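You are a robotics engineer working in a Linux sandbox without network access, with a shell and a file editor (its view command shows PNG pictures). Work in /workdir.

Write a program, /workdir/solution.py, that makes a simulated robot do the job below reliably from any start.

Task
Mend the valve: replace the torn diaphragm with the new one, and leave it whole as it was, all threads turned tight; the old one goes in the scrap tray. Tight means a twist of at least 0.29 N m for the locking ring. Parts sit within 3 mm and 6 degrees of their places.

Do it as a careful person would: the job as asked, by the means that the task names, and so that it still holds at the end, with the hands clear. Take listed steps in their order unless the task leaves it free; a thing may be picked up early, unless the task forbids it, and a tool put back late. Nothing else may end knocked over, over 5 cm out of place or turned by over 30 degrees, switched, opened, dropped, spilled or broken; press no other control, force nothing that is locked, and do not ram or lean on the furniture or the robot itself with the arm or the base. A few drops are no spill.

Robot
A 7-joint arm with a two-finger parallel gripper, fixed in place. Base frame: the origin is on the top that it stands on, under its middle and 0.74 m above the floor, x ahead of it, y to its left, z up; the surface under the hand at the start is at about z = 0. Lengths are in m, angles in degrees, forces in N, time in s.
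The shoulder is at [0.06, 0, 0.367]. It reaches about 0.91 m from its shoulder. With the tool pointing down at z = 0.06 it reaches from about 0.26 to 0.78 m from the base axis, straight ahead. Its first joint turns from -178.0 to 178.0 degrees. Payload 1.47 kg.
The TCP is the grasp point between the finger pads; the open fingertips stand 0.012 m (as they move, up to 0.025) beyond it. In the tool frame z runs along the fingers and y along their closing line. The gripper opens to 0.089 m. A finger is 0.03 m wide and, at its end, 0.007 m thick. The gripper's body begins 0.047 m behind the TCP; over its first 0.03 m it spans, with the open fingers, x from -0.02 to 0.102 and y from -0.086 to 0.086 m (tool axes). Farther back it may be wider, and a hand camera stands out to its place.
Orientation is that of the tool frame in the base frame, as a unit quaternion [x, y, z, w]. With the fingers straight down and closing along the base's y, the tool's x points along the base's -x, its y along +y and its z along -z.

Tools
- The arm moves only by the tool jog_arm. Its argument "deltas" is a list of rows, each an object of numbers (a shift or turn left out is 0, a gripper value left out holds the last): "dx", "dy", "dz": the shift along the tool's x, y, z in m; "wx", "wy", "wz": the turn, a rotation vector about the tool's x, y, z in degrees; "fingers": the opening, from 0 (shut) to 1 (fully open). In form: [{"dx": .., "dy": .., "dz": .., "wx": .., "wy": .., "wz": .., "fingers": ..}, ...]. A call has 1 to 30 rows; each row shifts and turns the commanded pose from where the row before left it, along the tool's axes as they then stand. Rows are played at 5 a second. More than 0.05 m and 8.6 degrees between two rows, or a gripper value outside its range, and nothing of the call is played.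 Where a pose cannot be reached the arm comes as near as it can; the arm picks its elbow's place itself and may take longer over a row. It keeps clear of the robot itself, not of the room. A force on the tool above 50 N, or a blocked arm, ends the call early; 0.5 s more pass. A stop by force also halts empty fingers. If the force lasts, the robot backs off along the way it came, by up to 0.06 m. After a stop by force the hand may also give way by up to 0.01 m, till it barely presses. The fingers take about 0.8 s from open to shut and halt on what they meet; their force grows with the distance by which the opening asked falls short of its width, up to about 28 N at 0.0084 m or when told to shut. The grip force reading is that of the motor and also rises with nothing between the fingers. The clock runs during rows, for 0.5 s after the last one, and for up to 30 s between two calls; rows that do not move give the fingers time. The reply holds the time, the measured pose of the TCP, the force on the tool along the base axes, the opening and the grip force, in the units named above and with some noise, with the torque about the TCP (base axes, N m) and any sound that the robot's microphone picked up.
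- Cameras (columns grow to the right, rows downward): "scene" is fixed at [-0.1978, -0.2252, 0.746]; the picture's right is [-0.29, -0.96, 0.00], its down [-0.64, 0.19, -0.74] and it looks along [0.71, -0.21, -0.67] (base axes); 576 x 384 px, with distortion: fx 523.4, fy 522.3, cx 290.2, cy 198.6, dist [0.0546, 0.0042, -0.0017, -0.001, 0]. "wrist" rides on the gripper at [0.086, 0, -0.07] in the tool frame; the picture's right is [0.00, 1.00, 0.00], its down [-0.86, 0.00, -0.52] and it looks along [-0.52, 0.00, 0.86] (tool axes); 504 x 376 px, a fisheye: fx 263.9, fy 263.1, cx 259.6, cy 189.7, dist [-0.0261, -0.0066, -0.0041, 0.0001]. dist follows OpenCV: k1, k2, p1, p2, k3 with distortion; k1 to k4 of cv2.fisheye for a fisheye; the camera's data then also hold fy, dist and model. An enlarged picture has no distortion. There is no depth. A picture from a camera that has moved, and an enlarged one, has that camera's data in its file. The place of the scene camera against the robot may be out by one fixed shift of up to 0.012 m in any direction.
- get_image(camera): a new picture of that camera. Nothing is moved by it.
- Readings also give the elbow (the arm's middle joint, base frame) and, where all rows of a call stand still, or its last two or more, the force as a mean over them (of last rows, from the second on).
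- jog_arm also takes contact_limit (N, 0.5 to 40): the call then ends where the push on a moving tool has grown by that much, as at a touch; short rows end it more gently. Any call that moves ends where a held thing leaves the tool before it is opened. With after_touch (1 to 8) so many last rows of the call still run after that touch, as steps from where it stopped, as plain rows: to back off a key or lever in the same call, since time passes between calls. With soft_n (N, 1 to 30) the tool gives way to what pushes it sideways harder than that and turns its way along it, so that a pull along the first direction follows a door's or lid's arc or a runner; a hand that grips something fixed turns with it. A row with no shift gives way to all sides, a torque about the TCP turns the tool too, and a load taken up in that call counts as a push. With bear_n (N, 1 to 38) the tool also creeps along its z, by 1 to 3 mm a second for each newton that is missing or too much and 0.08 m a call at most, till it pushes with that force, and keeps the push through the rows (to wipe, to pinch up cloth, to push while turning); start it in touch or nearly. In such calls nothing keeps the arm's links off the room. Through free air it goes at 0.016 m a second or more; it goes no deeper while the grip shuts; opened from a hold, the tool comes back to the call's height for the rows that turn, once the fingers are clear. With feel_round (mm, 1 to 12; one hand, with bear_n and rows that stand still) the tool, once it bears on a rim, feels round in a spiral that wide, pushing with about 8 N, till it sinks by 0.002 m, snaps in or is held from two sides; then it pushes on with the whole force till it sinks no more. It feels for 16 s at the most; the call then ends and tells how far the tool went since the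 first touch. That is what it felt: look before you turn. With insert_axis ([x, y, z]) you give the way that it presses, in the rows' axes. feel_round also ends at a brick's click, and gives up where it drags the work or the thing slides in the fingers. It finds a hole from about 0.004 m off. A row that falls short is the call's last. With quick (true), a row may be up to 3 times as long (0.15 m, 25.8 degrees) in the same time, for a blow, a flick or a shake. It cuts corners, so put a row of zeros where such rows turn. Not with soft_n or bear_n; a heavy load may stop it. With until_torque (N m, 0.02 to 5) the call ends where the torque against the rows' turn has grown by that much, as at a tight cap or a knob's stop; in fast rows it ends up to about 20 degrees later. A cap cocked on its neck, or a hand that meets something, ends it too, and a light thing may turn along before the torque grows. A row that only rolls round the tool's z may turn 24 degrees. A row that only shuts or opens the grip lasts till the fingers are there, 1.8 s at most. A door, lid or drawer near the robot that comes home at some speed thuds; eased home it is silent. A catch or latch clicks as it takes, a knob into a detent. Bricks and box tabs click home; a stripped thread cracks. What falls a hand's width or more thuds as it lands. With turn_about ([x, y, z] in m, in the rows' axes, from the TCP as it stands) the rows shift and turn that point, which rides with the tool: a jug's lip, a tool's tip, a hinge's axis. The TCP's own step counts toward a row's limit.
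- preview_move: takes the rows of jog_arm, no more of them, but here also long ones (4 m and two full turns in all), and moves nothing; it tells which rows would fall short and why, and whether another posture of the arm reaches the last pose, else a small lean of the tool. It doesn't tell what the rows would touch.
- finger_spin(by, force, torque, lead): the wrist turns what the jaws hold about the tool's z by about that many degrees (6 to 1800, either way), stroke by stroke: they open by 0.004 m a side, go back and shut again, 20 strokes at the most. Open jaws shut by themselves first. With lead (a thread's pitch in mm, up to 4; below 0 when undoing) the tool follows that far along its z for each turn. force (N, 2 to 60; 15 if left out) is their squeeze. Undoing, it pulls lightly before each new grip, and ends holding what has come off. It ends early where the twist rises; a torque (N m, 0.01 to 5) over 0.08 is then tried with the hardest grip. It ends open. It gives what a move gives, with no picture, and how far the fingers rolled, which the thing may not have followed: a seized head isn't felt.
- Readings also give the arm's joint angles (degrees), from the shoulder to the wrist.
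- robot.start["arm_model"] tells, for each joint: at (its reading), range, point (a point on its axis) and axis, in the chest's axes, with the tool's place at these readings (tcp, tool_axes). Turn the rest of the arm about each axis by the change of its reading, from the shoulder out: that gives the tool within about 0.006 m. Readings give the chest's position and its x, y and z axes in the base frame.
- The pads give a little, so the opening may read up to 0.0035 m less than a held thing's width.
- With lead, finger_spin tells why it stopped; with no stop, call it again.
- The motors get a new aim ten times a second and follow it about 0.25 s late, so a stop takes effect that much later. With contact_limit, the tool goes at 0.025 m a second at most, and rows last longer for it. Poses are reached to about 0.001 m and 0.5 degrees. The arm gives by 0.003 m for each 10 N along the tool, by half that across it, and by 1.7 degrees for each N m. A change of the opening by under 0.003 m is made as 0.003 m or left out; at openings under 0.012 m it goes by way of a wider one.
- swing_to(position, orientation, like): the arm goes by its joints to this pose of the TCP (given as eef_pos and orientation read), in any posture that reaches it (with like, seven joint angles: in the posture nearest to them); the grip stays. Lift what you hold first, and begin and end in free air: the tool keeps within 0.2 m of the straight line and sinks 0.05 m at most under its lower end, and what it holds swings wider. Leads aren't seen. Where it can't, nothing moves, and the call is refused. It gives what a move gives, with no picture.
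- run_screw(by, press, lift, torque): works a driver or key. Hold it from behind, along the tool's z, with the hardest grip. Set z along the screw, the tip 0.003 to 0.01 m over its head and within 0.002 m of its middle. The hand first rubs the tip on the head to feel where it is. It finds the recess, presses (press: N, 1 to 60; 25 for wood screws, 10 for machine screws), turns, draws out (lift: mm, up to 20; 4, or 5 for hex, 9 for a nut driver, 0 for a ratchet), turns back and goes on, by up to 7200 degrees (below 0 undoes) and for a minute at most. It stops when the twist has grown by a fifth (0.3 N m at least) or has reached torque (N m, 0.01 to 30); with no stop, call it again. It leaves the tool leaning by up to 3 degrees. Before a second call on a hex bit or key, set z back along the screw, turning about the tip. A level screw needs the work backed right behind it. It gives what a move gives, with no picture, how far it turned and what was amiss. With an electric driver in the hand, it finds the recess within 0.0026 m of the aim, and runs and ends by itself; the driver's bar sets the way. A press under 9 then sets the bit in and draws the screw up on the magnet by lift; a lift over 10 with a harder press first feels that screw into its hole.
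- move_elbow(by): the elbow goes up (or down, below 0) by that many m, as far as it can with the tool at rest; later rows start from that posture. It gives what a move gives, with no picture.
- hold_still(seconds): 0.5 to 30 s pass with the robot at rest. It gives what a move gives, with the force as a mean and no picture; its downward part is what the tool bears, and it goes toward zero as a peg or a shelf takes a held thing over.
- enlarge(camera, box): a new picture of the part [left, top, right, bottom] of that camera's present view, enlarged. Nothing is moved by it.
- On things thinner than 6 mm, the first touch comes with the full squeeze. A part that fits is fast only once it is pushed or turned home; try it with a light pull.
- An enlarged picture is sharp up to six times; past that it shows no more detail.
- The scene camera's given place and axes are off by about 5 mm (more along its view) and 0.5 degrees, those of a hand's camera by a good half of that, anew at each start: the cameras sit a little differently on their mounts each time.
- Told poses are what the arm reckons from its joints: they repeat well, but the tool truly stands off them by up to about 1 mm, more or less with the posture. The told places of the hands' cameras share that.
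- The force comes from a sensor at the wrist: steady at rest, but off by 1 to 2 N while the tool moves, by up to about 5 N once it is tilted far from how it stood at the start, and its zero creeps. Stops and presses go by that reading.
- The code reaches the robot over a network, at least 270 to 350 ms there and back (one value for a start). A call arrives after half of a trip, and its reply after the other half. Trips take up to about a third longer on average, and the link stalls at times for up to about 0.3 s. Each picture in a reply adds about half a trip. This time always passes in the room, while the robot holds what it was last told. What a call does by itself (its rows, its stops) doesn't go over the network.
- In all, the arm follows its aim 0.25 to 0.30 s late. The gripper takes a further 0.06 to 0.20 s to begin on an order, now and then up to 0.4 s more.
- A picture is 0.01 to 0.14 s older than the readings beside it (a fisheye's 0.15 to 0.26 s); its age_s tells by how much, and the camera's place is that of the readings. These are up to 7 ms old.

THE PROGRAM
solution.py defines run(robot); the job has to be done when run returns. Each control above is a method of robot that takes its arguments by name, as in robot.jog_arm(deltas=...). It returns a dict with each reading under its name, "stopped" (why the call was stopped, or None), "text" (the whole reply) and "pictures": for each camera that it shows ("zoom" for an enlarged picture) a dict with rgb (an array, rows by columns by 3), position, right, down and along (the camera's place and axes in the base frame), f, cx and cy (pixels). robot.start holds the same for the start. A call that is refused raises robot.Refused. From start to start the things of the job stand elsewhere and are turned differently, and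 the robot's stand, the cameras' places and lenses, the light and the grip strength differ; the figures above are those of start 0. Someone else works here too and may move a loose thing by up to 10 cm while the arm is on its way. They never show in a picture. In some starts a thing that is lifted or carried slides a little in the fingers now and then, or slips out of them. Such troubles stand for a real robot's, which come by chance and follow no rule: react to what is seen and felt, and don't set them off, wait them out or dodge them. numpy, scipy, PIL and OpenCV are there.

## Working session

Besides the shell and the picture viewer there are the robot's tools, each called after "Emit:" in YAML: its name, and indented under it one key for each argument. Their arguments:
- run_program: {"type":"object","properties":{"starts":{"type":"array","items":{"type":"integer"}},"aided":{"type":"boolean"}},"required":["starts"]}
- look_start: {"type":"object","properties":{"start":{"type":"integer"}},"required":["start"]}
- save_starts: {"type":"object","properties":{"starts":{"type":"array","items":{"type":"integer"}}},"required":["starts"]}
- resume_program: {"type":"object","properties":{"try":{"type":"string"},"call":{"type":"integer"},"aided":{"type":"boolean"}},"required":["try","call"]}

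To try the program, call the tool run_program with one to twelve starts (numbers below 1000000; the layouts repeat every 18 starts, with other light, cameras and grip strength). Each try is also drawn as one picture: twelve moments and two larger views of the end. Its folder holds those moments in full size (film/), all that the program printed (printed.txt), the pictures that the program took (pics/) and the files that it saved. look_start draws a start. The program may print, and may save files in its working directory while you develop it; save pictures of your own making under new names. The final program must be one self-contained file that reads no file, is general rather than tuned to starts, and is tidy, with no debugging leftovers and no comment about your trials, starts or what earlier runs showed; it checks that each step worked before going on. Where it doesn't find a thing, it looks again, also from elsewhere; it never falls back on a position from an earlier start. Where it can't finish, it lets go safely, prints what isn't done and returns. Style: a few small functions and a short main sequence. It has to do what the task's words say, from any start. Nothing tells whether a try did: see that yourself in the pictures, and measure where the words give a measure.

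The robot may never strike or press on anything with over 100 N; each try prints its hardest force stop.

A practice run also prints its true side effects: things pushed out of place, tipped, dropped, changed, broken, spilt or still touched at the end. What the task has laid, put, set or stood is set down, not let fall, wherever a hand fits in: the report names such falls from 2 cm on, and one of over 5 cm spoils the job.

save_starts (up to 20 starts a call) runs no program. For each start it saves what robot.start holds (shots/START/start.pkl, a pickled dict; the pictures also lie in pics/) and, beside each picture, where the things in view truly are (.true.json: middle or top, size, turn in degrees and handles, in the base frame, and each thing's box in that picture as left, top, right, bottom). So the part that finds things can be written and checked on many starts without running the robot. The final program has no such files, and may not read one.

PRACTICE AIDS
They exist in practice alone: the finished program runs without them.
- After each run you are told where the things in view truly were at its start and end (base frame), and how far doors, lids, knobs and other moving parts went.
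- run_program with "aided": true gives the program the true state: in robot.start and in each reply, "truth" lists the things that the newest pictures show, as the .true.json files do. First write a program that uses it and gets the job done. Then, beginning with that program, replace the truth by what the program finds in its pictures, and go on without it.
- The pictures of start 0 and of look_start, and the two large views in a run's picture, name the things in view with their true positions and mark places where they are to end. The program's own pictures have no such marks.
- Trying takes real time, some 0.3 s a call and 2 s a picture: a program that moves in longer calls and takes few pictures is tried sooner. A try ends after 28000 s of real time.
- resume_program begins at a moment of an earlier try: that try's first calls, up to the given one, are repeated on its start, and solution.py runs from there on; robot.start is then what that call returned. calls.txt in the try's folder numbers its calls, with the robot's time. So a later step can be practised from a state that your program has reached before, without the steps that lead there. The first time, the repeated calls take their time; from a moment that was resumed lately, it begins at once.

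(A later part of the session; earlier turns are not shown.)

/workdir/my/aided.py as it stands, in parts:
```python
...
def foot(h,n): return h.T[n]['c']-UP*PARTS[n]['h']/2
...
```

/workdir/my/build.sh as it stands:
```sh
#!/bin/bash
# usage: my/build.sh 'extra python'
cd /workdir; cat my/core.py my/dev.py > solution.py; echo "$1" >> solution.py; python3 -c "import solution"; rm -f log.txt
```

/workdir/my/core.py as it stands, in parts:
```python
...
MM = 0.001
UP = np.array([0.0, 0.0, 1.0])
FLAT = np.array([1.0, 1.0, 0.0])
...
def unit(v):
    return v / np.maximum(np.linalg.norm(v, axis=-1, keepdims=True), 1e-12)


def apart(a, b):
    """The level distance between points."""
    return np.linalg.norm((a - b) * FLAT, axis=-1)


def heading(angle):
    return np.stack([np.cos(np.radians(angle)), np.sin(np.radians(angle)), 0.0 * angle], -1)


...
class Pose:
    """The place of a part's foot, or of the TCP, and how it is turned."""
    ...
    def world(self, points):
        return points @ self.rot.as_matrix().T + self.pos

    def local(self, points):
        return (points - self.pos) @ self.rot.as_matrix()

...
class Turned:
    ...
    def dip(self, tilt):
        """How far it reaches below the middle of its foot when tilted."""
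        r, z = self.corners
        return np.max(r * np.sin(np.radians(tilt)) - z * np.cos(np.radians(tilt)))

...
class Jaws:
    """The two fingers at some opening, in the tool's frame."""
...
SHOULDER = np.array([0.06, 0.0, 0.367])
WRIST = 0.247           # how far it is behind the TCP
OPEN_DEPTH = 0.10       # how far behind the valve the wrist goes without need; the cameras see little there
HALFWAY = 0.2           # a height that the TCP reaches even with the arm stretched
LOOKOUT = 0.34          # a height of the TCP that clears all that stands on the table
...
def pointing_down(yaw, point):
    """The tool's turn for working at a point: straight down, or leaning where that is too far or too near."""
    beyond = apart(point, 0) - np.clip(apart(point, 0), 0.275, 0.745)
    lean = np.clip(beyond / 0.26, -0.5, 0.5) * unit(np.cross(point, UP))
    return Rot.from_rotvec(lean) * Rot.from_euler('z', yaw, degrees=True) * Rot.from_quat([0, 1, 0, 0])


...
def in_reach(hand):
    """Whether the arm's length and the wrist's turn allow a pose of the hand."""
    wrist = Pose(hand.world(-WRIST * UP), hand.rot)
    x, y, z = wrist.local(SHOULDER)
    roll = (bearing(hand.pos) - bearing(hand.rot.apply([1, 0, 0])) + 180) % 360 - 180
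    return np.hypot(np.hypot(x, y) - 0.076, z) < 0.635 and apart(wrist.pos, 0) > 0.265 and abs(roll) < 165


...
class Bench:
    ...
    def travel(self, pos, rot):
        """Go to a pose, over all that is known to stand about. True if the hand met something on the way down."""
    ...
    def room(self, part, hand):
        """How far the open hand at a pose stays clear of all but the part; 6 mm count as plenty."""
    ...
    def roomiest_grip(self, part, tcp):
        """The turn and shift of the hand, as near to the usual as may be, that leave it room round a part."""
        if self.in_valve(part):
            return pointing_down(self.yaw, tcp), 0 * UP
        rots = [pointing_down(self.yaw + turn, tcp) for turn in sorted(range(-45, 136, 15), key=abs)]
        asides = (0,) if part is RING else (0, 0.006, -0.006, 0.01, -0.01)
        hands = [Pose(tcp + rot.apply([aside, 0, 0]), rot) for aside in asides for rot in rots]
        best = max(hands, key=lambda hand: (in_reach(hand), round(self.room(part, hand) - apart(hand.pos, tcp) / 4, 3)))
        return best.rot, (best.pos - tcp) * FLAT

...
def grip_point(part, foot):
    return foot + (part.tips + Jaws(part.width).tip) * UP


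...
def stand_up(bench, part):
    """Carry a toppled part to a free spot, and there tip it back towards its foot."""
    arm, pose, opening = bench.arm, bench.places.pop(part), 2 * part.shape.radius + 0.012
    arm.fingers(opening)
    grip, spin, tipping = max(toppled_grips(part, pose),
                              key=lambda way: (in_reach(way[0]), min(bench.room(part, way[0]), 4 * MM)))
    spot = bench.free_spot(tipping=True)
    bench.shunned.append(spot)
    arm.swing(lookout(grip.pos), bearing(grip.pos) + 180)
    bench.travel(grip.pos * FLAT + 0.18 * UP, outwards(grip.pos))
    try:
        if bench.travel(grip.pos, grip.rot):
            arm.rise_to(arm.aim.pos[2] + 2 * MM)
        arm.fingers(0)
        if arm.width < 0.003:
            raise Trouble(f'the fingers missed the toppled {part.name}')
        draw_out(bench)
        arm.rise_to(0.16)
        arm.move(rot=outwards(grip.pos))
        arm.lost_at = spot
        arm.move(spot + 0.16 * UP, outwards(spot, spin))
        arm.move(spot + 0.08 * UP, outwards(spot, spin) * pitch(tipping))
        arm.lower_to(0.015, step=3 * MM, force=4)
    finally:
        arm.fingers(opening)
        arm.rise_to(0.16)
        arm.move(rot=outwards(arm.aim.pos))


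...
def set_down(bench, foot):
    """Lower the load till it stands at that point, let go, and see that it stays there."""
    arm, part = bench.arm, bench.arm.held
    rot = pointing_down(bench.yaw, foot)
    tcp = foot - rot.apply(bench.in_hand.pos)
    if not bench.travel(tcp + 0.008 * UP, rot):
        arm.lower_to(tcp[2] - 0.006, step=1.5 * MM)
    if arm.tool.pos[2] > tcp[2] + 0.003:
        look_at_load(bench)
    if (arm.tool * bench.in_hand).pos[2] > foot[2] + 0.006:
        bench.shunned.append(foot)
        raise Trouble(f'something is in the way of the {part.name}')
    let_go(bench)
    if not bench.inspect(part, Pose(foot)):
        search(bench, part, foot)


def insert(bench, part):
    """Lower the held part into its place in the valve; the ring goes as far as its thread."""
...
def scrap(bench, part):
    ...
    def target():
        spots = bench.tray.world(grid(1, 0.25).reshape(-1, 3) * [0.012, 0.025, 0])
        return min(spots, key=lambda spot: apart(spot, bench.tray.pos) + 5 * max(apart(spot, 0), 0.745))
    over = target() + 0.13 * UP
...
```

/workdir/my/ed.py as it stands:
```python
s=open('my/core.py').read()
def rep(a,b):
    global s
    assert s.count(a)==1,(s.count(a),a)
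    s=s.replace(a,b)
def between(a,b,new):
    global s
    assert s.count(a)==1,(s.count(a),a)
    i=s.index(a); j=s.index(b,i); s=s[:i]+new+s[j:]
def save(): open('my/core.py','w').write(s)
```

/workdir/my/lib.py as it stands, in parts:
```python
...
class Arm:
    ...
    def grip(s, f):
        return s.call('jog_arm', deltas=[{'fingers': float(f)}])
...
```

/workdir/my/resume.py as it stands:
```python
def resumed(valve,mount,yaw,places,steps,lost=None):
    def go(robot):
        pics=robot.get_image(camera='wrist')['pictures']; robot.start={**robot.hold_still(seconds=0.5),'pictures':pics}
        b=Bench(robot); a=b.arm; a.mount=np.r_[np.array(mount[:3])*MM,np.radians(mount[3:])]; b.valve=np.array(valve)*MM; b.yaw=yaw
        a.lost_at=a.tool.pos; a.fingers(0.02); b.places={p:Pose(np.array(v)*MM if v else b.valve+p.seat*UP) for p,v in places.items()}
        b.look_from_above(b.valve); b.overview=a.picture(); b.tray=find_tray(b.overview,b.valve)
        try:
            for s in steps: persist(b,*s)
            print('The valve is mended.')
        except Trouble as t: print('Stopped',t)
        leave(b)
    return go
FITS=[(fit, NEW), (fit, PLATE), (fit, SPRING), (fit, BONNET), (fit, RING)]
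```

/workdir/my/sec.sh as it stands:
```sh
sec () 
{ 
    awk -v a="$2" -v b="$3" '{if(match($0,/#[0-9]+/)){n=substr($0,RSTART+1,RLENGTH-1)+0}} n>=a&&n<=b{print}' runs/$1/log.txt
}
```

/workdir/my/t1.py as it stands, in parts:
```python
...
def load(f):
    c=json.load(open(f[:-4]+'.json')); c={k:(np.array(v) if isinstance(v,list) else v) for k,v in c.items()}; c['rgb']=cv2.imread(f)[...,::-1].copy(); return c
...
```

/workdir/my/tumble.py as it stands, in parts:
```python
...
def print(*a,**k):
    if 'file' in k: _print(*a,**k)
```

```bash
cd /workdir; python3 - <<'E'
exec(open('my/ed.py').read())
rep('''    return foot + (part.tips + Jaws(part.width).tip) * UP
''','''    """Where the TCP holds a part; higher where the hand has to lean, so that no fingertip meets the table."""
    lean = apart(pointing_down(0, foot).apply(UP), 0)
    return foot + (max(part.tips, MM + lean * (part.opening / 2 + 0.01)) + Jaws(part.width).tip) * UP
''')
rep('''    if (arm.tool * bench.in_hand).pos[2] > foot[2] + 0.006:
''','''    load = arm.tool * bench.in_hand
    if load.pos[2] - part.shape.dip(load.tilt) > foot[2] + 0.006:
''')
rep("HALFWAY = 0.2  ","HALFWAY = 0.17 ")
rep("bench.travel(grip.pos * FLAT + 0.18 * UP","bench.travel(grip.pos * FLAT + HALFWAY * UP")
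save()
E
awk 'length>120' my/core.py; grep -n "0\.16\b" my/core.py; grep -E "MOUNT" runs/049_start22[45]/log.txt; . my/sec.sh; for a in "049_start224 0 304" "049_start225 0 604" "049_start230 0 625"; do echo $a; sec $a | grep -E "set_down<|MOUNT" | awk '/MOUNT/{print;next}{k[$3$4]=$9" "$10" "$11}END{for(i in k)print i,k[i]}'; done
```

```text
890:        arm.rise_to(0.16)
893:        arm.move(spot + 0.16 * UP, outwards(spot, spin))
898:        arm.rise_to(0.16)
runs/049_start224/log.txt:MOUNT [-0.8 -2.2 2.2] [-0.12 -0.31 -0.18] valve [410.1 -198.2 66.0] yaw 42.0
runs/049_start225/log.txt:MOUNT [2.4 0.8 7.6] [0.2  0.19 0.04] valve [410.3 -198.0 66.0] yaw 48.0
049_start224 0 304
MOUNT [-0.8 -2.2 2.2] [-0.12 -0.31 -0.18] valve [410.1 -198.2 66.0] yaw 42.0
supportplate [394.6 -529.1 -0.1]
valvespring [214.6 -273.8 -0.0]
torndiaphragm [363.7 -300.7 4.0]
valvebonnet [485.2 -512.7 -0.1]
lockingring [425.2 -436.8 -0.0]
049_start225 0 604
MOUNT [2.4 0.8 7.6] [0.2  0.19 0.04] valve [410.3 -198.0 66.0] yaw 48.0
newdiaphragm [246.2 -258.0 -0.2]
supportplate [485.5 -438.2 -0.0]
valvespring [319.8 -287.3 0.0]
torndiaphragm [624.2 -337.0 4.1]
valvebonnet [409.4 -482.3 -0.0]
lockingring [289.9 -361.8 -0.2]
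049_start230 0 625
MOUNT [3.2 1.6 1.3] [-0.13  0.07  0.  ] valve [410.1 -198.2 66.0] yaw 43.0
supportplate [260.1 -227.5 -0.1]
valvespring [320.6 -289.6 -0.0]
torndiaphragm [567.0 -302.2 4.0]
valvebonnet [410.1 -438.3 -0.1]
lockingring [471.1 -513.9 -0.0]
```

```bash
cd /workdir; sed -i 's/arm.rise_to(0.16)/arm.rise_to(HALFWAY)/; s/spot + 0.16 \* UP/spot + HALFWAY * UP/' my/core.py; my/build.sh "$(cat my/resume.py)
_run=resumed([410.3,-198.0,66],[2.4,0.8,7.6,0.2,0.19,0.04],48.0,{NEW:[246,-258,0],PLATE:[485.5,-438,0],SPRING:[596,-522,0],TORN:[624,-337,4],BONNET:[409,-482,0],RING:[290,-362,0]},FITS)"
```

```text
(no output)
```

Emit:
resume_program:
  try: "049_start225"
  call: 604
  aided: true

```text
start 225: the program ran to its end; ended at 2163 s after 244 calls; force stops 0; side effects: none; picture: runs/050_start225/film.png
truly, at the start (base frame, m): new diaphragm middle [0.354, -0.369, 0.011], turned -10.0 degrees; valve bonnet middle [0.41, -0.198, 0.093], turned -45.0 degrees; locking ring middle [0.41, -0.198, 0.074], turned -45.0 degrees; valve scrap top [0.622, -0.34, 0.004], turned -45.0 degrees
truly, at the end (base frame, m): valve bonnet middle [0.41, -0.198, 0.093], turned 71.0 degrees; locking ring middle [0.41, -0.198, 0.074], turned 63.0 degrees; torn diaphragm middle [0.624, -0.337, 0.015], turned -45.0 degrees; valve scrap top [0.623, -0.34, 0.004], turned -45.0 degrees; leaflet middle [0.468, 0.032, 0.133], turned -56.0 degrees; scrap tray middle [0.623, -0.34, 0.012], turned -45.0 degrees
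The valve is mended.
```

```bash
cd /workdir; my/build.sh "$(cat my/resume.py)
_run=resumed([410.1,-198.2,66],[3.2,1.6,1.3,-0.13,0.07,0],43.0,{NEW:[362,-360,0],PLATE:[260,-227.5,0],SPRING:[402.8,-750.5,0],TORN:[567,-302,4],BONNET:[410,-438,0],RING:[471,-514,0]},FITS)"
```

```text
(no output)
```

Emit:
resume_program:
  try: "049_start230"
  call: 625
  aided: true

```text
start 230: the program ran to its end; ended at 1463 s after 95 calls; force stops 0; side effects: none; picture: runs/051_start230/film.png
truly, at the start (base frame, m): new diaphragm middle [0.362, -0.36, 0.011], turned -131.0 degrees; valve bonnet middle [0.41, -0.198, 0.093], turned -45.0 degrees; locking ring middle [0.41, -0.198, 0.074], turned -45.0 degrees; valve scrap top [0.563, -0.305, 0.004], turned 52.0 degrees; leaflet middle [0.654, -0.085, 0.133], turned -41.0 degrees; scrap tray middle [0.563, -0.305, 0.012], turned 52.0 degrees
truly, at the end (base frame, m): new diaphragm middle [0.409, -0.198, 0.077], turned -129.0 degrees; support plate middle [0.41, -0.198, 0.077], turned -20.0 degrees; valve spring middle [0.402, -0.75, 0.007], turned 165.0 degrees; valve bonnet middle [0.41, -0.438, 0.021], turned 10.0 degrees; locking ring middle [0.471, -0.513, 0.012], turned -82.0 degrees; torn diaphragm middle [0.567, -0.302, 0.015], turned -45.0 degrees; valve scrap top [0.564, -0.305, 0.004], turned 52.0 degrees
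Trying again, as the arm does not reach there.
Trying again, as the arm does not reach there.
Trying again, as the arm does not reach there.
Stopped the arm does not reach there
```

```bash
cd /workdir; . my/sec.sh; sec 051_start230 86 95 | cut -c1-290; grep -E "M(0\.[3-9]|1\.)" runs/050_start225/log.txt | cut -c1-150 | tail -4; tail -3 runs/050_start225/log.txt | cut -c1-170
```

```text
   #86 t1448.9 zoom seconds=0.5 p[408.4 -198.5 125.4] w31.9 F[0.9, 0.1, -0.5] M-0.05 J[-34, 10, 4, 143, -1, 26, 108]  
  SEE #87 support plate is_seated<fit share 0.93 at [409.6 -198.6 69.9] tilt 0.1 dguess [-0.5 -0.4 -0.1] err [-0.4 -0.6 -0.1] ttilt 0
STEP fit valve spring call 87
   #88 t1450.9 1  p[408.4 -198.4 125.3] w38.0 F[0.9, 0.0, -0.4] M-0.05 J[-34, 10, 4, 143, -1, 26, 108]  
   #89 t1452.0 1  p[408.8 -199.1 127.5] w38.0 F[0.8, 0.1, -0.6] M-0.05 J[-34, 10, 4, 143, -1, 26, 108]  
   #90 t1456.7 19  p[402.0 -737.8 127.5] w38.0 F[0.9, -0.2, -0.3] M-0.1 J[-65, 82, 0, 24, 1, 50, 70]  NOTE out of reach, approached as far as the arm can: row 19 (row 19: the arm is stretched; short by 0.012 m and 0.0 degrees)
TROUBLE 90 the arm does not reach there
   #91 t1458.0 2  p[402.2 -738.6 150.0] w38.0 F[0.8, -0.5, -0.6] M-0.08 J[-65, 78, 1, 28, 0, 50, 70]  
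   #92 t1459.0 1  p[401.5 -740.6 150.8] w38.0 F[1.0, -0.3, -0.4] M-0.1 J[-65, 84, 1, 18, 0, 54, 70]  NOTE out of reach, approached as far as the arm can: row 1 (row 1: the arm is stretched; short by 0.011 m and 0.0 degrees)
TROUBLE 92 the arm does not reach there
   #93 t1460.2 1  p[401.5 -740.5 150.5] w38.0 F[0.6, -0.2, -0.3] M-0.08 J[-65, 84, 1, 18, 0, 54, 70]  NOTE out of reach, approached as far as the arm can: row 1 (row 1: the arm is stretched; short by 0.009 m and 0.0 degrees)
TROUBLE 93 the arm does not reach there
   #94 t1461.2 1  p[401.2 -741.8 150.0] w38.0 F[0.7, -0.4, -0.5] M-0.08 J[-66, 82, 1, 21, 0, 52, 70]  NOTE out of reach, approached as far as the arm can: row 1 (row 1: the arm is stretched; short by 0.01 m and 0.0 degrees)
TROUBLE 94 the arm does not reach there
   #95 t1463.0 4  p[401.4 -739.9 219.7] w38.0 F[1.0, -0.4, -1.3] M-0.09 J[-66, 77, 1, 20, 0, 59, 70]  
END 95
   #237 t2154.1 1  p[410.6 -197.8 85.6] w59.2 F[-0.8, -4.0, 0.7] M0.81 J[-42, 18, 11, 142, -11, 19, 91]  
   #238 t2155.1 1  p[410.9 -197.3 85.4] w59.7 F[-0.5, -1.2, 0.8] M0.92 J[-42, 18, 11, 142, -10, 19, 92]  
  SEE #243 locking ring is_seated<fit share 0.85 at [410.3 -198.2 61.9] tilt 0.2 dguess [-0.0 -0.2 -0.1] err [0.3 -0.2 -0.1] ttilt 0
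   #244 t2163.1 4  p[410.5 -197.4 219.8] w75.7 F[-0.4, -0.4, 0.3] M0.0 J[-41, -3, 12, 140, 1, 43, 100]  
END 244
```

```bash
cd /workdir; python3 - <<'E'
import sys; sys.path.insert(0,'my')
from core import *
def ext(p,lean):
    rot=Rot.from_rotvec(np.radians(lean)*unit(np.cross(p,UP)))*Rot.from_quat([0,1,0,0]); h=Pose(p,rot); w=Pose(h.world(-WRIST*UP),rot); x,y,z=w.local(SHOULDER); return np.hypot(np.hypot(x,y)-0.076,z)
for p in ([.402,-.7378,.1275],[.4956,-.5516,.288],[.482,-.702,.202]):
    p=np.array(p); print(ext(p,np.degrees(max(apart(p,0)+0.008-0.745,0)/0.26)))
for b in (-35.,-55.):
  for r in np.arange(0.75,0.88,0.02):
    print(b,round(r,2),round(np.degrees((r-.745)/.26)),[next((l for l in range(60) if ext(r*heading(b)+z*UP,l)<0.635),99) for z in (0.03,0.13,0.17)])
E
```

```text
0.6491172297826145
0.6444813768821245
0.6457153731446735
-35.0 0.75 1 [0, 0, 0]
-35.0 0.77 6 [5, 3, 3]
-35.0 0.79 10 [10, 8, 8]
-35.0 0.81 14 [16, 13, 13]
-35.0 0.83 19 [22, 18, 18]
-35.0 0.85 23 [30, 24, 24]
-35.0 0.87 28 [41, 31, 30]
-55.0 0.75 1 [4, 2, 2]
-55.0 0.77 6 [9, 7, 7]
-55.0 0.79 10 [14, 12, 12]
-55.0 0.81 14 [21, 17, 17]
-55.0 0.83 19 [28, 23, 22]
-55.0 0.85 23 [38, 29, 28]
-55.0 0.87 28 [99, 37, 35]
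```

```bash
cd /workdir; python3 - <<'E'
exec(open('my/ed.py').read())
rep('''    beyond = apart(point, 0) - np.clip(apart(point, 0), 0.275, 0.745)
    lean = np.clip(beyond / 0.26, -0.5, 0.5) * unit(np.cross(point, UP))
''','''    too_far, too_near = max(apart(point, SHOULDER) - REACH, 0), max(0.275 - apart(point, 0), 0)
    lean = np.clip(too_far / 0.22 - too_near / 0.26, -0.5, 0.6) * unit(np.cross(point, UP))
''')
rep("5 * max(apart(spot, 0), 0.745))","5 * max(apart(spot, SHOULDER), REACH))")
rep('''WRIST = 0.247 ''','''REACH = 0.705           # level, from the shoulder, with the tool pointing down
WRIST = 0.247 ''')
save()
E
awk 'length>120' my/core.py; my/build.sh "$(cat my/resume.py)
_run=resumed([410.1,-198.2,66],[3.2,1.6,1.3,-0.13,0.07,0],43.0,{NEW:[362,-360,0],PLATE:[260,-227.5,0],SPRING:[402.8,-750.5,0],TORN:[567,-302,4],BONNET:[410,-438,0],RING:[471,-514,0]},FITS)"
```

```text
(no output)
```

Emit:
resume_program:
  try: "049_start230"
  call: 625
  aided: true

```text
start 230: the program ran to its end; ended at 1584 s after 174 calls; force stops 0; side effects: none; picture: runs/052_start230/film.png
truly, at the start (base frame, m): new diaphragm middle [0.362, -0.36, 0.011], turned -131.0 degrees; valve bonnet middle [0.41, -0.198, 0.093], turned -45.0 degrees; locking ring middle [0.41, -0.198, 0.074], turned -45.0 degrees; valve scrap top [0.563, -0.305, 0.004], turned 52.0 degrees; leaflet middle [0.654, -0.085, 0.133], turned -41.0 degrees; scrap tray middle [0.563, -0.305, 0.012], turned 52.0 degrees
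truly, at the end (base frame, m): new diaphragm middle [0.41, -0.198, 0.077], turned -131.0 degrees; support plate middle [0.41, -0.198, 0.077], turned -21.0 degrees; valve spring middle [0.404, -0.752, 0.007], turned 164.0 degrees; valve bonnet middle [0.41, -0.438, 0.021], turned 10.0 degrees; locking ring middle [0.471, -0.513, 0.012], turned -82.0 degrees; torn diaphragm middle [0.567, -0.302, 0.015], turned -45.0 degrees; valve scrap top [0.564, -0.305, 0.004], turned 52.0 degrees
Trying again, as the arm does not reach there.
Trying again, as the arm does not reach there.
Trying again, as the arm does not reach there.
Stopped the arm does not reach there
```

```bash
cd /workdir; my/build.sh "$(cat my/resume.py)
_run=resumed([481.5,-268.6,66],[-3.1,-1.2,6.4,0.02,-0.08,0.02],48.0,{NEW:[499,-553,0],TORN:[669,-399,4],RING:[436,-478,0],BONNET:[241.5,-313,0],SPRING:[331,-298,0],PLATE:[316,-374,0]},FITS)"
```

```text
(no output)
```

Emit:
resume_program:
  try: "039_start184"
  call: 346
  aided: true

```text
start 184: the program ran to its end; ended at 1302 s after 316 calls; force stops 2, the hardest at 50 N; side effects: none; picture: runs/053_start184/film.png
truly, at the start (base frame, m): new diaphragm middle [0.499, -0.553, 0.011], turned -130.0 degrees; valve bonnet middle [0.481, -0.269, 0.093], turned -45.0 degrees; locking ring middle [0.481, -0.269, 0.074], turned -45.0 degrees; valve scrap top [0.693, -0.41, 0.004], turned -45.0 degrees; clay plant pot middle [0.347, 0.304, 0.07], turned -115.0 degrees; leaflet middle [0.703, -0.122, 0.133], turned -47.0 degrees
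truly, at the end (base frame, m): valve bonnet middle [0.481, -0.269, 0.093], turned -64.0 degrees; locking ring middle [0.481, -0.269, 0.074], turned 178.0 degrees; torn diaphragm middle [0.669, -0.399, 0.015], turned -51.0 degrees; valve scrap top [0.694, -0.411, 0.004], turned -45.0 degrees; leaflet middle [0.703, -0.122, 0.133], turned -47.0 degrees; scrap tray middle [0.694, -0.411, 0.012], turned -45.0 degrees
Trying again, as the arm was stopped: stopped in row 7: the force on the tool passed its limit at 50 N (the readings are from after the stop); the commanded pose is now the measured one.
Trying again, as the arm was stopped: stopped in row 7: the force on the tool passed its limit at 50 N (the readings are from after the stop); the commanded pose is now the measured one.
The valve is mended.
```

```bash
cd /workdir; . my/sec.sh; grep -E "STEP|TROUBLE|FOUND" runs/053_start184/log.txt | cut -c1-100; n=$(grep -m1 TROUBLE runs/053_start184/log.txt | cut -d' ' -f2); sec 053_start184 $((n-22)) $((n+3)) | grep -v "SEE.*lying" | cut -c1-200; grep -E "is_seated|look_at_load" runs/053_start184/log.txt | cut -c1-190
```

```text
STEP fit new diaphragm call 7
FOUND new diaphragm 23 [522.9 -618.2 -0.1] tilt 0 bearing 118 err [0.9 -0.2 -0.1] true [-232.6 -263.
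TROUBLE 33 the arm was stopped: stopped in row 7: the force on the tool passed its limit at 50 N (th
TROUBLE 41 the arm was stopped: stopped in row 7: the force on the tool passed its limit at 50 N (th
STEP fit support plate call 115
STEP fit valve spring call 149
STEP fit valve bonnet call 179
STEP fit locking ring call 216
   #11 t785.9 12 contact_limit=5 p[500.8 -552.9 58.7] w28.0 F[-0.3, -0.4, 0.0] M-0.03 J[-45, 72, -14, 47, 15, 61, 75]  
   #12 t787.2 zoom seconds=0.5 p[500.8 -552.7 58.7] w28.0 F[-0.2, -0.3, 0.1] M-0.03 J[-45, 72, -14, 47, 15, 61, 75]  
  SEE #13 new diaphragm reach_round<reach_round share 0.00 at [499.0 -553.0 0.0] tilt 0.0 dguess [0.0 0.0 0.0] err [-23.0 65.0 0.0] ttilt 0
SEARCH new diaphragm 13
   #14 t790.0 6  p[500.8 -553.0 168.3] w28.0 F[-0.4, -0.2, -0.8] M-0.02 J[-44, 62, -15, 49, 14, 70, 75]  
   #15 t792.9 10  p[457.1 -504.0 338.6] w28.0 F[-0.1, -0.3, -0.6] M-0.03 J[-40, 36, -18, 65, 11, 79, 74]  
   #16 t794.0 1  p[457.4 -504.3 338.9] w28.0 F[-0.1, -0.4, -0.2] M-0.03 J[-40, 36, -18, 65, 11, 79, 74]  
   #17 t795.4 zoom seconds=0.5 p[457.4 -504.2 339.0] w28.0 F[-0.1, -0.4, -0.1] M-0.03 J[-40, 36, -18, 65, 11, 79, 74]  
   #19 t797.5 zoom seconds=0.5 p[457.4 -504.3 339.0] w28.0 F[-0.1, -0.4, -0.1] M-0.03 J[-40, 36, -18, 65, 11, 79, 74]  
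  LIKE new diaphragm 20 [527.0 -619.0 0.0] 1.49 tilt 0 err [1.1 -0.1 -0.1]
  RECOG new diaphragm 20 [527.0 -619.0 0.0] true -> 1.49 tilt 0 err [1.1 -0.1 -0.1]
   #21 t806.6 3  p[389.1 -558.2 338.4] w28.0 F[0.2, -0.7, 0.0] M-0.02 J[-47, 38, -19, 62, 12, 80, 66]  
   #22 t808.0 zoom seconds=0.5 p[388.8 -558.4 338.7] w28.0 F[0.1, -0.6, -0.1] M-0.03 J[-47, 38, -19, 62, 12, 80, 66]  
  LIKE new diaphragm 23 [523.1 -618.1 0.0] 1.50 tilt 0 err [0.9 -0.2 -0.1]
  RECOG new diaphragm 23 [523.1 -618.1 0.0] true -> 1.50 tilt 0 err [0.9 -0.2 -0.1]
FOUND new diaphragm 23 [522.9 -618.2 -0.1] tilt 0 bearing 118 err [0.9 -0.2 -0.1] true [-232.6 -263.9 11.0] 0
   #24 t818.2 7  p[437.0 -521.1 338.8] w28.0 F[0.1, -0.8, 0.2] M0.03 J[-31, 22, -27, 93, 16, 49, 112]  
   #25 t827.7 22 contact_limit=5 p[518.9 -617.2 168.3] w28.0 F[0.1, -0.7, 0.0] M0.03 J[-44, 62, -18, 54, 23, 48, 113]  
   #26 t833.0 12 contact_limit=5 p[519.0 -617.5 57.7] w28.0 F[0.0, -0.7, -0.1] M0.03 J[-45, 75, -16, 49, 24, 40, 112]  
   #27 t834.4 zoom seconds=0.5 p[519.1 -617.5 58.0] w28.0 F[0.1, -0.6, 0.0] M0.03 J[-45, 75, -16, 49, 24, 40, 112]  
  SEE #28 new diaphragm reach_round<reach_round share 0.91 at [523.3 -618.6 0.2] tilt 0.1 dguess [0.4 -0.4 0.3] err [1.3 -0.6 0.2] ttilt 0
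   #29 t836.2 1  p[519.4 -618.5 58.1] w28.0 F[0.2, -0.8, 0.0] M0.03 J[-45, 75, -16, 49, 24, 40, 112]  
   #30 t837.3 1  p[518.1 -618.5 59.0] w28.0 F[0.2, -0.6, -0.2] M0.02 J[-45, 75, -16, 49, 24, 40, 112]  
   #31 t838.4 1  p[518.4 -618.5 59.2] w28.0 F[0.1, -0.7, -0.2] M0.02 J[-45, 75, -16, 49, 24, 40, 112]  
   #32 t839.6 1  p[517.4 -618.7 60.1] w28.0 F[0.1, -0.7, -0.1] M0.02 J[-45, 74, -16, 49, 24, 40, 112]  
   #33 t842.0 7 contact_limit=3 p[517.0 -618.5 36.5] w28.0 F[0.1, -0.8, -0.2] M0.03 J[-46, 78, -16, 47, 24, 39, 112] STOP NOTE stops so far: 1, the hardest at 50 N | stopped in row 7: the force on the
TROUBLE 33 the arm was stopped: stopped in row 7: the force on the tool passed its limit at 50 N (the readings are from after the stop); the commanded pose is now the measured one
   #34 t844.2 6  p[516.3 -619.0 150.2] w28.0 F[0.2, -0.7, -0.1] M0.01 J[-44, 63, -18, 55, 24, 46, 112]  NOTE stops so far: 1, the hardest at 50 N
   #35 t845.4 1  p[516.2 -619.0 149.9] w28.0 F[0.2, -0.8, -0.3] M0.02 J[-44, 64, -18, 55, 24, 46, 112]  NOTE stops so far: 1, the hardest at 50 N
   #36 t849.9 10 contact_limit=5 p[516.9 -619.0 59.7] w28.0 F[-0.1, -0.6, -0.1] M0.03 J[-45, 74, -17, 50, 25, 40, 112]  NOTE stops so far: 1, the hardest at 50 N
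  SEE #106 new diaphragm look_at_load<look_at_load share 0.78 at [480.1 -268.8 82.6] tilt 17.1 dguess [-0.2 0.1 -0.2] err [1.0 0.8 0.1] ttilt 17
  SEE #115 new diaphragm is_seated<fit share 0.90 at [481.2 -268.4 65.6] tilt 0.1 dguess [-0.3 0.2 -0.4] err [0.2 0.6 -0.4] ttilt 0
  SEE #140 support plate look_at_load<look_at_load share 0.82 at [480.9 -268.4 98.4] tilt 0.2 dguess [-0.3 0.4 -0.2] err [0.9 0.6 0.4] ttilt 0
  SEE #149 support plate is_seated<fit share 0.87 at [480.9 -269.5 70.1] tilt 0.2 dguess [-0.6 -0.9 0.1] err [0.9 0.5 0.1] ttilt 0
  SEE #170 valve spring look_at_load<look_at_load share 0.70 at [481.4 -267.9 98.7] tilt 0.0 dguess [-0.3 0.3 0.1] err [0.4 0.1 -0.3] ttilt 0
  SEE #179 valve spring is_seated<fit share 0.81 at [481.5 -268.7 72.7] tilt 0.0 dguess [0.0 -0.1 -0.3] err [0.5 0.3 -0.3] ttilt 0
  SEE #202 valve bonnet look_at_load<look_at_load share 0.83 at [481.2 -268.4 97.4] tilt 0.1 dguess [-0.3 0.1 -0.6] err [1.3 0.6 -0.1] ttilt 0
  SEE #216 valve bonnet is_seated<fit share 0.84 at [481.9 -268.8 71.8] tilt 0.1 dguess [0.4 -0.2 -0.2] err [0.9 0.2 -0.7] ttilt 0
  SEE #240 locking ring look_at_load<look_at_load share 0.77 at [480.5 -267.2 122.8] tilt 0.1 dguess [-0.2 0.1 0.2] err [0.5 0.8 -0.2] ttilt 0
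  SEE #315 locking ring is_seated<fit share 0.77 at [481.4 -268.3 61.7] tilt 0.1 dguess [-0.1 0.3 -0.3] err [0.4 0.7 -0.3] ttilt 0
```

```bash
cd /workdir; . my/sec.sh; n=$(grep -m1 TROUBLE runs/052_start230/log.txt | cut -d' ' -f2); sec 052_start230 88 $n | grep -E "STOP|NOTE|SEE" | cut -c1-270
```

```text
   #88 t1458.3 6 contact_limit=3 p[402.3 -750.2 49.0] w38.0 F[1.1, -0.5, 0.8] M-0.09 J[-66, 91, 3, 25, 0, 32, 69] STOP 
  SEE #95 valve spring reach_round<reach_round share 0.70 at [402.0 -751.1 -0.0] tilt 0.0 dguess [0.3 -0.8 -0.0] err [-0.0 -0.1 -0.0] ttilt 0
   #103 t1479.4 7 contact_limit=3 p[402.4 -749.8 48.5] w33.1 F[1.0, -0.5, 0.1] M-0.11 J[-65, 93, -3, 21, 8, 33, 97] STOP 
  SEE #109 valve spring reach_round<reach_round share 0.63 at [401.6 -751.2 -0.1] tilt 0.0 dguess [-0.4 -0.2 -0.0] err [-1.4 -0.2 -0.1] ttilt 0
   #115 t1497.6 6 contact_limit=3 p[400.3 -751.2 48.3] w33.1 F[1.0, -0.2, -0.1] M-0.11 J[-67, 93, 9, 21, -7, 33, 41] STOP 
  SEE #121 valve spring reach_round<reach_round share 0.65 at [402.7 -750.8 -0.1] tilt 0.0 dguess [1.0 0.4 -0.0] err [-1.3 1.2 -0.1] ttilt 0
  SEE #126 valve spring reach_round<reach_round share 0.71 at [403.8 -751.5 -0.1] tilt 0.0 dguess [1.1 -0.6 0.0] err [-0.2 0.5 -0.1] ttilt 0
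   #128 t1517.8 1  p[402.9 -748.5 42.3] w33.1 F[0.6, -0.1, -0.4] M-0.09 J[-66, 93, 4, 23, -1, 32, 10]  NOTE out of reach, approached as far as the arm can: row 1 (row 1: the arm is stretched; short by 0.003 m and 0.0 degrees)
```

```bash
cd /workdir; . my/sec.sh; sec 053_start184 240 315 | awk '$3>5' | cut -c1-150 | head -30; python3 - <<'E'
exec(open('my/ed.py').read())
rep("(max(part.tips, MM + lean * (part.opening / 2 + 0.01)) + Jaws","(part.tips + 0.015 * lean + Jaws")
rep('''        best = max(hands, key=lambda hand: (in_reach(hand), round(self.room(part, hand) - apart(hand.pos, tcp) / 4, 3)))
''','''
        def merit(hand):
            slope = abs(hand.rot.apply([0, 1, 0])[2])
            return in_reach(hand), round(self.room(part, hand) - apart(hand.pos, tcp) / 4 - slope / 30, 3)
        best = max(hands, key=merit)
''')
rep('"""The turn and shift of the hand, as near to the usual as may be, that leave it room round a part."""','"""The turn and shift of the hand, near the usual, that leave it room round a part and its jaws level."""')
rep("z) < 0.635 and","z) < 0.64 and")
save()
E
awk 'length>120' my/core.py; my/build.sh "$(cat my/resume.py)
_run=resumed([481.5,-268.6,66],[-3.1,-1.2,6.4,0.02,-0.08,0.02],48.0,{NEW:[499,-553,0],TORN:[669,-399,4],RING:[436,-478,0],BONNET:[241.5,-313,0],SPRING:[331,-298,0],PLATE:[316,-374,0]},FITS[:1])"
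```

```text
  SEE #240 locking ring look_at_load<look_at_load share 0.77 at [480.5 -267.2 122.8] tilt 0.1 dguess [-0.2 0.1 0.2] err [0.5 0.8 -0.2] ttilt 0
   #242 t1154.3 9 contact_limit=3 p[481.2 -267.8 104.9] w59.5 F[0.2, -0.6, 0.0] M-0.04 J[-9, 29, -23, 121, 21, 33, 84]  NOTE stops so far: 2, the hard
   #250 t1164.9 11 contact_limit=3 p[481.6 -268.7 92.3] w59.5 F[0.3, -0.7, -0.4] M-0.05 J[-9, 31, -22, 120, 22, 31, 83] STOP NOTE stops so far: 2, the
   #251 t1167.8 10 bear_n=3 p[481.8 -269.0 91.9] w59.5 F[-0.4, 0.0, 2.8] M-0.05 J[-26, 29, -6, 121, 6, 29, 9]  NOTE stops so far: 2, the hardest at 50
   #256 t1177.7 15 until_torque=0.3 p[481.5 -268.5 89.3] w59.5 F[-0.8, 0.2, 3.1] M-0.01 J[-1, 34, -30, 120, 30, 33, 113]  NOTE stops so far: 2, the ha
   #258 t1183.1 15  p[482.2 -268.5 88.8] w75.5 F[0.2, -0.4, 0.1] M-0.05 J[-24, 29, -7, 121, 7, 29, 9]  NOTE stops so far: 2, the hardest at 50 N
   #261 t1190.2 15 until_torque=0.3 p[481.4 -268.4 89.0] w58.7 F[-0.3, 0.2, 3.1] M-0.01 J[-2, 33, -29, 120, 30, 33, 113]  NOTE stops so far: 2, the ha
   #263 t1195.6 15  p[481.1 -268.2 87.9] w76.0 F[0.2, -0.6, 0.1] M-0.05 J[-24, 29, -7, 121, 6, 28, 10]  NOTE stops so far: 2, the hardest at 50 N
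   #272 t1209.5 15 until_torque=0.3 p[481.6 -268.8 88.9] w59.2 F[0.2, -1.4, 3.3] M-0.04 J[-2, 33, -29, 119, 29, 33, 114]  NOTE stops so far: 2, the ha
   #274 t1215.0 15  p[481.4 -268.7 87.5] w76.5 F[0.2, -0.7, 0.0] M-0.05 J[-25, 29, -6, 121, 6, 28, 10]  NOTE stops so far: 2, the hardest at 50 N
   #280 t1225.5 15 until_torque=0.3 p[481.9 -268.4 88.5] w59.5 F[-0.3, 0.8, 4.8] M0.01 J[-1, 34, -30, 119, 31, 33, 113]  NOTE stops so far: 2, the har
   #282 t1231.9 15  p[481.6 -268.7 85.9] w75.5 F[0.3, -0.4, -0.3] M-0.04 J[-24, 30, -7, 121, 7, 29, 9]  NOTE stops so far: 2, the hardest at 50 N
   #286 t1240.1 15 until_torque=0.3 p[481.9 -268.4 86.7] w58.7 F[-1.7, 1.2, 5.0] M0.01 J[0, 34, -31, 119, 32, 33, 112]  NOTE stops so far: 2, the hard
   #288 t1246.0 15  p[481.5 -269.1 84.4] w76.0 F[0.2, -0.6, -0.1] M-0.04 J[-23, 30, -8, 121, 8, 28, 9]  NOTE stops so far: 2, the hardest at 50 N
   #292 t1254.2 15 until_torque=0.3 p[481.7 -268.6 85.4] w59.2 F[-1.2, 0.4, 5.0] M0.0 J[0, 35, -32, 119, 33, 34, 111]  NOTE stops so far: 2, the harde
   #294 t1260.1 15  p[481.8 -268.7 83.3] w75.5 F[0.3, -0.6, -0.2] M-0.04 J[-22, 30, -9, 121, 9, 28, 8]  NOTE stops so far: 2, the hardest at 50 N
   #301 t1274.7 30 until_torque=0.3 p[481.4 -268.7 85.0] w59.5 F[-0.8, 0.1, 2.8] M0.01 J[0, 35, -32, 119, 34, 34, 111]  NOTE stops so far: 2, the hard
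   #303 t1280.3 15  p[481.0 -268.6 84.0] w75.5 F[0.2, -0.7, -0.2] M-0.04 J[-22, 30, -9, 121, 9, 28, 7]  NOTE stops so far: 2, the hardest at 50 N
   #307 t1289.7 30 until_torque=0.3 p[481.3 -268.7 83.8] w58.5 F[0.0, 0.5, 1.9] M-0.52 J[-6, 33, -24, 120, 26, 31, 73] STOP NOTE stops so far: 2, the 
   #314 t1299.6 zoom seconds=0.5 p[481.4 -268.6 155.7] w76.0 F[0.1, -0.5, -0.1] M-0.04 J[-1, 24, -32, 120, 19, 40, 84]  NOTE stops so far: 2, the hard
  SEE #315 locking ring is_seated<fit share 0.77 at [481.4 -268.3 61.7] tilt 0.1 dguess [-0.1 0.3 -0.3] err [0.4 0.7 -0.3] ttilt 0
```

Emit:
resume_program:
  try: "039_start184"
  call: 346
  aided: true

```text
start 184: the program ran to its end; ended at 875 s after 57 calls; force stops 0; side effects: none; picture: runs/054_start184/film.png
truly, at the start (base frame, m): new diaphragm middle [0.499, -0.553, 0.011], turned -130.0 degrees; valve bonnet middle [0.481, -0.269, 0.093], turned -45.0 degrees; locking ring middle [0.481, -0.269, 0.074], turned -45.0 degrees; valve scrap top [0.693, -0.41, 0.004], turned -45.0 degrees; clay plant pot middle [0.347, 0.304, 0.07], turned -115.0 degrees; leaflet middle [0.703, -0.122, 0.133], turned -47.0 degrees
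truly, at the end (base frame, m): new diaphragm middle [0.481, -0.269, 0.077], turned 154.0 degrees; support plate middle [0.315, -0.374, 0.007], turned -45.0 degrees; valve spring middle [0.331, -0.298, 0.007], turned -45.0 degrees; valve bonnet middle [0.241, -0.313, 0.021], turned -64.0 degrees; locking ring middle [0.435, -0.478, 0.012], turned -66.0 degrees; torn diaphragm middle [0.669, -0.399, 0.015], turned -51.0 degrees; valve scrap top [0.694, -0.411, 0.004], turned -45.0 degrees; leaflet middle [0.703, -0.122, 0.133], turned -47.0 degrees; scrap tray middle [0.694, -0.411, 0.012], turned -45.0 degrees
The valve is mended.
```

```bash
cd /workdir; . my/sec.sh; sec 054_start184 24 70 | grep -E "SEE|STOP|NOTE|MOVED| w1[01]\." | cut -c1-190;  my/build.sh "$(cat my/resume.py)
_run=resumed([410.1,-198.2,66],[3.2,1.6,1.3,-0.13,0.07,0],43.0,{NEW:[362,-360,0],PLATE:[260,-227.5,0],SPRING:[402.8,-750.5,0],TORN:[567,-302,4],BONNET:[410,-438,0],RING:[471,-514,0]},FITS[:3])"
```

```text
  SEE #28 new diaphragm reach_round<reach_round share 0.90 at [522.8 -618.8 0.4] tilt 0.1 dguess [0.0 -0.7 -0.1] err [0.8 -0.8 0.4] ttilt 0
  SEE #34 new diaphragm reach_round<reach_round share 0.94 at [522.7 -618.5 0.3] tilt 0.1 dguess [-0.1 0.2 -0.1] err [0.6 -0.5 0.3] ttilt 0
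   #37 t846.9 1  p[523.1 -618.8 38.9] w10.5 F[0.0, -0.6, -0.1] M0.03 J[-51, 78, -4, 45, 7, 39, 0]  
   #38 t849.4 8  p[522.8 -618.4 118.2] w10.5 F[0.0, -0.4, -0.2] M0.02 J[-51, 66, -4, 53, 7, 42, 0]  
   #39 t850.5 1  p[522.6 -618.1 122.9] w10.5 F[0.1, -0.5, -0.4] M0.02 J[-51, 66, -4, 53, 7, 43, 0]  
   #40 t854.0 12  p[474.6 -276.2 122.7] w10.5 F[0.1, -0.4, -0.2] M-0.02 J[-9, 26, -24, 121, 18, 35, 85]  
   #41 t855.1 1 contact_limit=5 p[474.7 -276.6 117.3] w10.5 F[0.0, -0.3, 0.0] M-0.02 J[-9, 27, -24, 121, 19, 34, 84]  
   #42 t856.5 zoom seconds=0.5 p[474.6 -276.5 117.3] w10.5 F[0.0, -0.3, 0.0] M-0.02 J[-9, 27, -24, 121, 19, 34, 84]  
  SEE #43 new diaphragm look_at_load<look_at_load share 0.66 at [482.4 -267.5 80.9] tilt 17.2 dguess [-0.1 0.1 0.3] err [1.3 1.0 -0.6] ttilt 17
   #44 t858.7 3  p[481.8 -268.9 117.8] w10.5 F[-0.2, -0.4, 0.2] M-0.03 J[5, 32, -33, 117, 2, 39, 105]  
   #45 t859.9 1 contact_limit=3 p[482.1 -268.5 113.4] w10.5 F[0.0, -0.4, 0.1] M-0.03 J[5, 33, -33, 117, 2, 38, 105]  
   #46 t861.0 1  p[481.6 -268.6 111.2] w10.0 F[0.0, -0.7, 0.0] M-0.04 J[5, 33, -33, 117, 2, 38, 105]  
   #47 t862.1 1  p[481.8 -268.7 112.5] w10.0 F[0.1, -0.7, 0.0] M-0.04 J[5, 33, -33, 117, 2, 38, 105]  
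   #48 t863.2 1  p[480.8 -269.1 112.2] w10.0 F[0.0, -0.7, -0.1] M-0.04 J[5, 33, -33, 118, 2, 38, 105]  
   #49 t865.8 8 contact_limit=3 p[481.4 -269.0 104.0] w10.0 F[0.0, -0.8, 0.2] M-0.04 J[4, 34, -32, 117, 2, 37, 105] STOP 
  SEE #55 new diaphragm is_seated<fit share 0.91 at [481.6 -268.5 65.9] tilt 0.1 dguess [0.1 0.1 -0.1] err [0.6 0.5 -0.1] ttilt 0
```

Emit:
resume_program:
  try: "049_start230"
  call: 625
  aided: true

```text
start 230: the program ran to its end; ended at 1516 s after 125 calls; force stops 0; side effects: none; picture: runs/055_start230/film.png
truly, at the start (base frame, m): new diaphragm middle [0.362, -0.36, 0.011], turned -131.0 degrees; valve bonnet middle [0.41, -0.198, 0.093], turned -45.0 degrees; locking ring middle [0.41, -0.198, 0.074], turned -45.0 degrees; valve scrap top [0.563, -0.305, 0.004], turned 52.0 degrees; leaflet middle [0.654, -0.085, 0.133], turned -41.0 degrees; scrap tray middle [0.563, -0.305, 0.012], turned 52.0 degrees
truly, at the end (base frame, m): new diaphragm middle [0.411, -0.199, 0.077], turned -131.0 degrees; support plate middle [0.41, -0.198, 0.077], turned -20.0 degrees; valve spring middle [0.402, -0.75, 0.007], turned 165.0 degrees; valve bonnet middle [0.41, -0.438, 0.021], turned 10.0 degrees; locking ring middle [0.471, -0.513, 0.012], turned -82.0 degrees; torn diaphragm middle [0.567, -0.302, 0.015], turned -45.0 degrees; valve scrap top [0.564, -0.305, 0.004], turned 52.0 degrees
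Trying again, as the arm does not reach there.
Trying again, as the arm does not reach there.
Trying again, as the arm does not reach there.
Stopped the arm does not reach there
```

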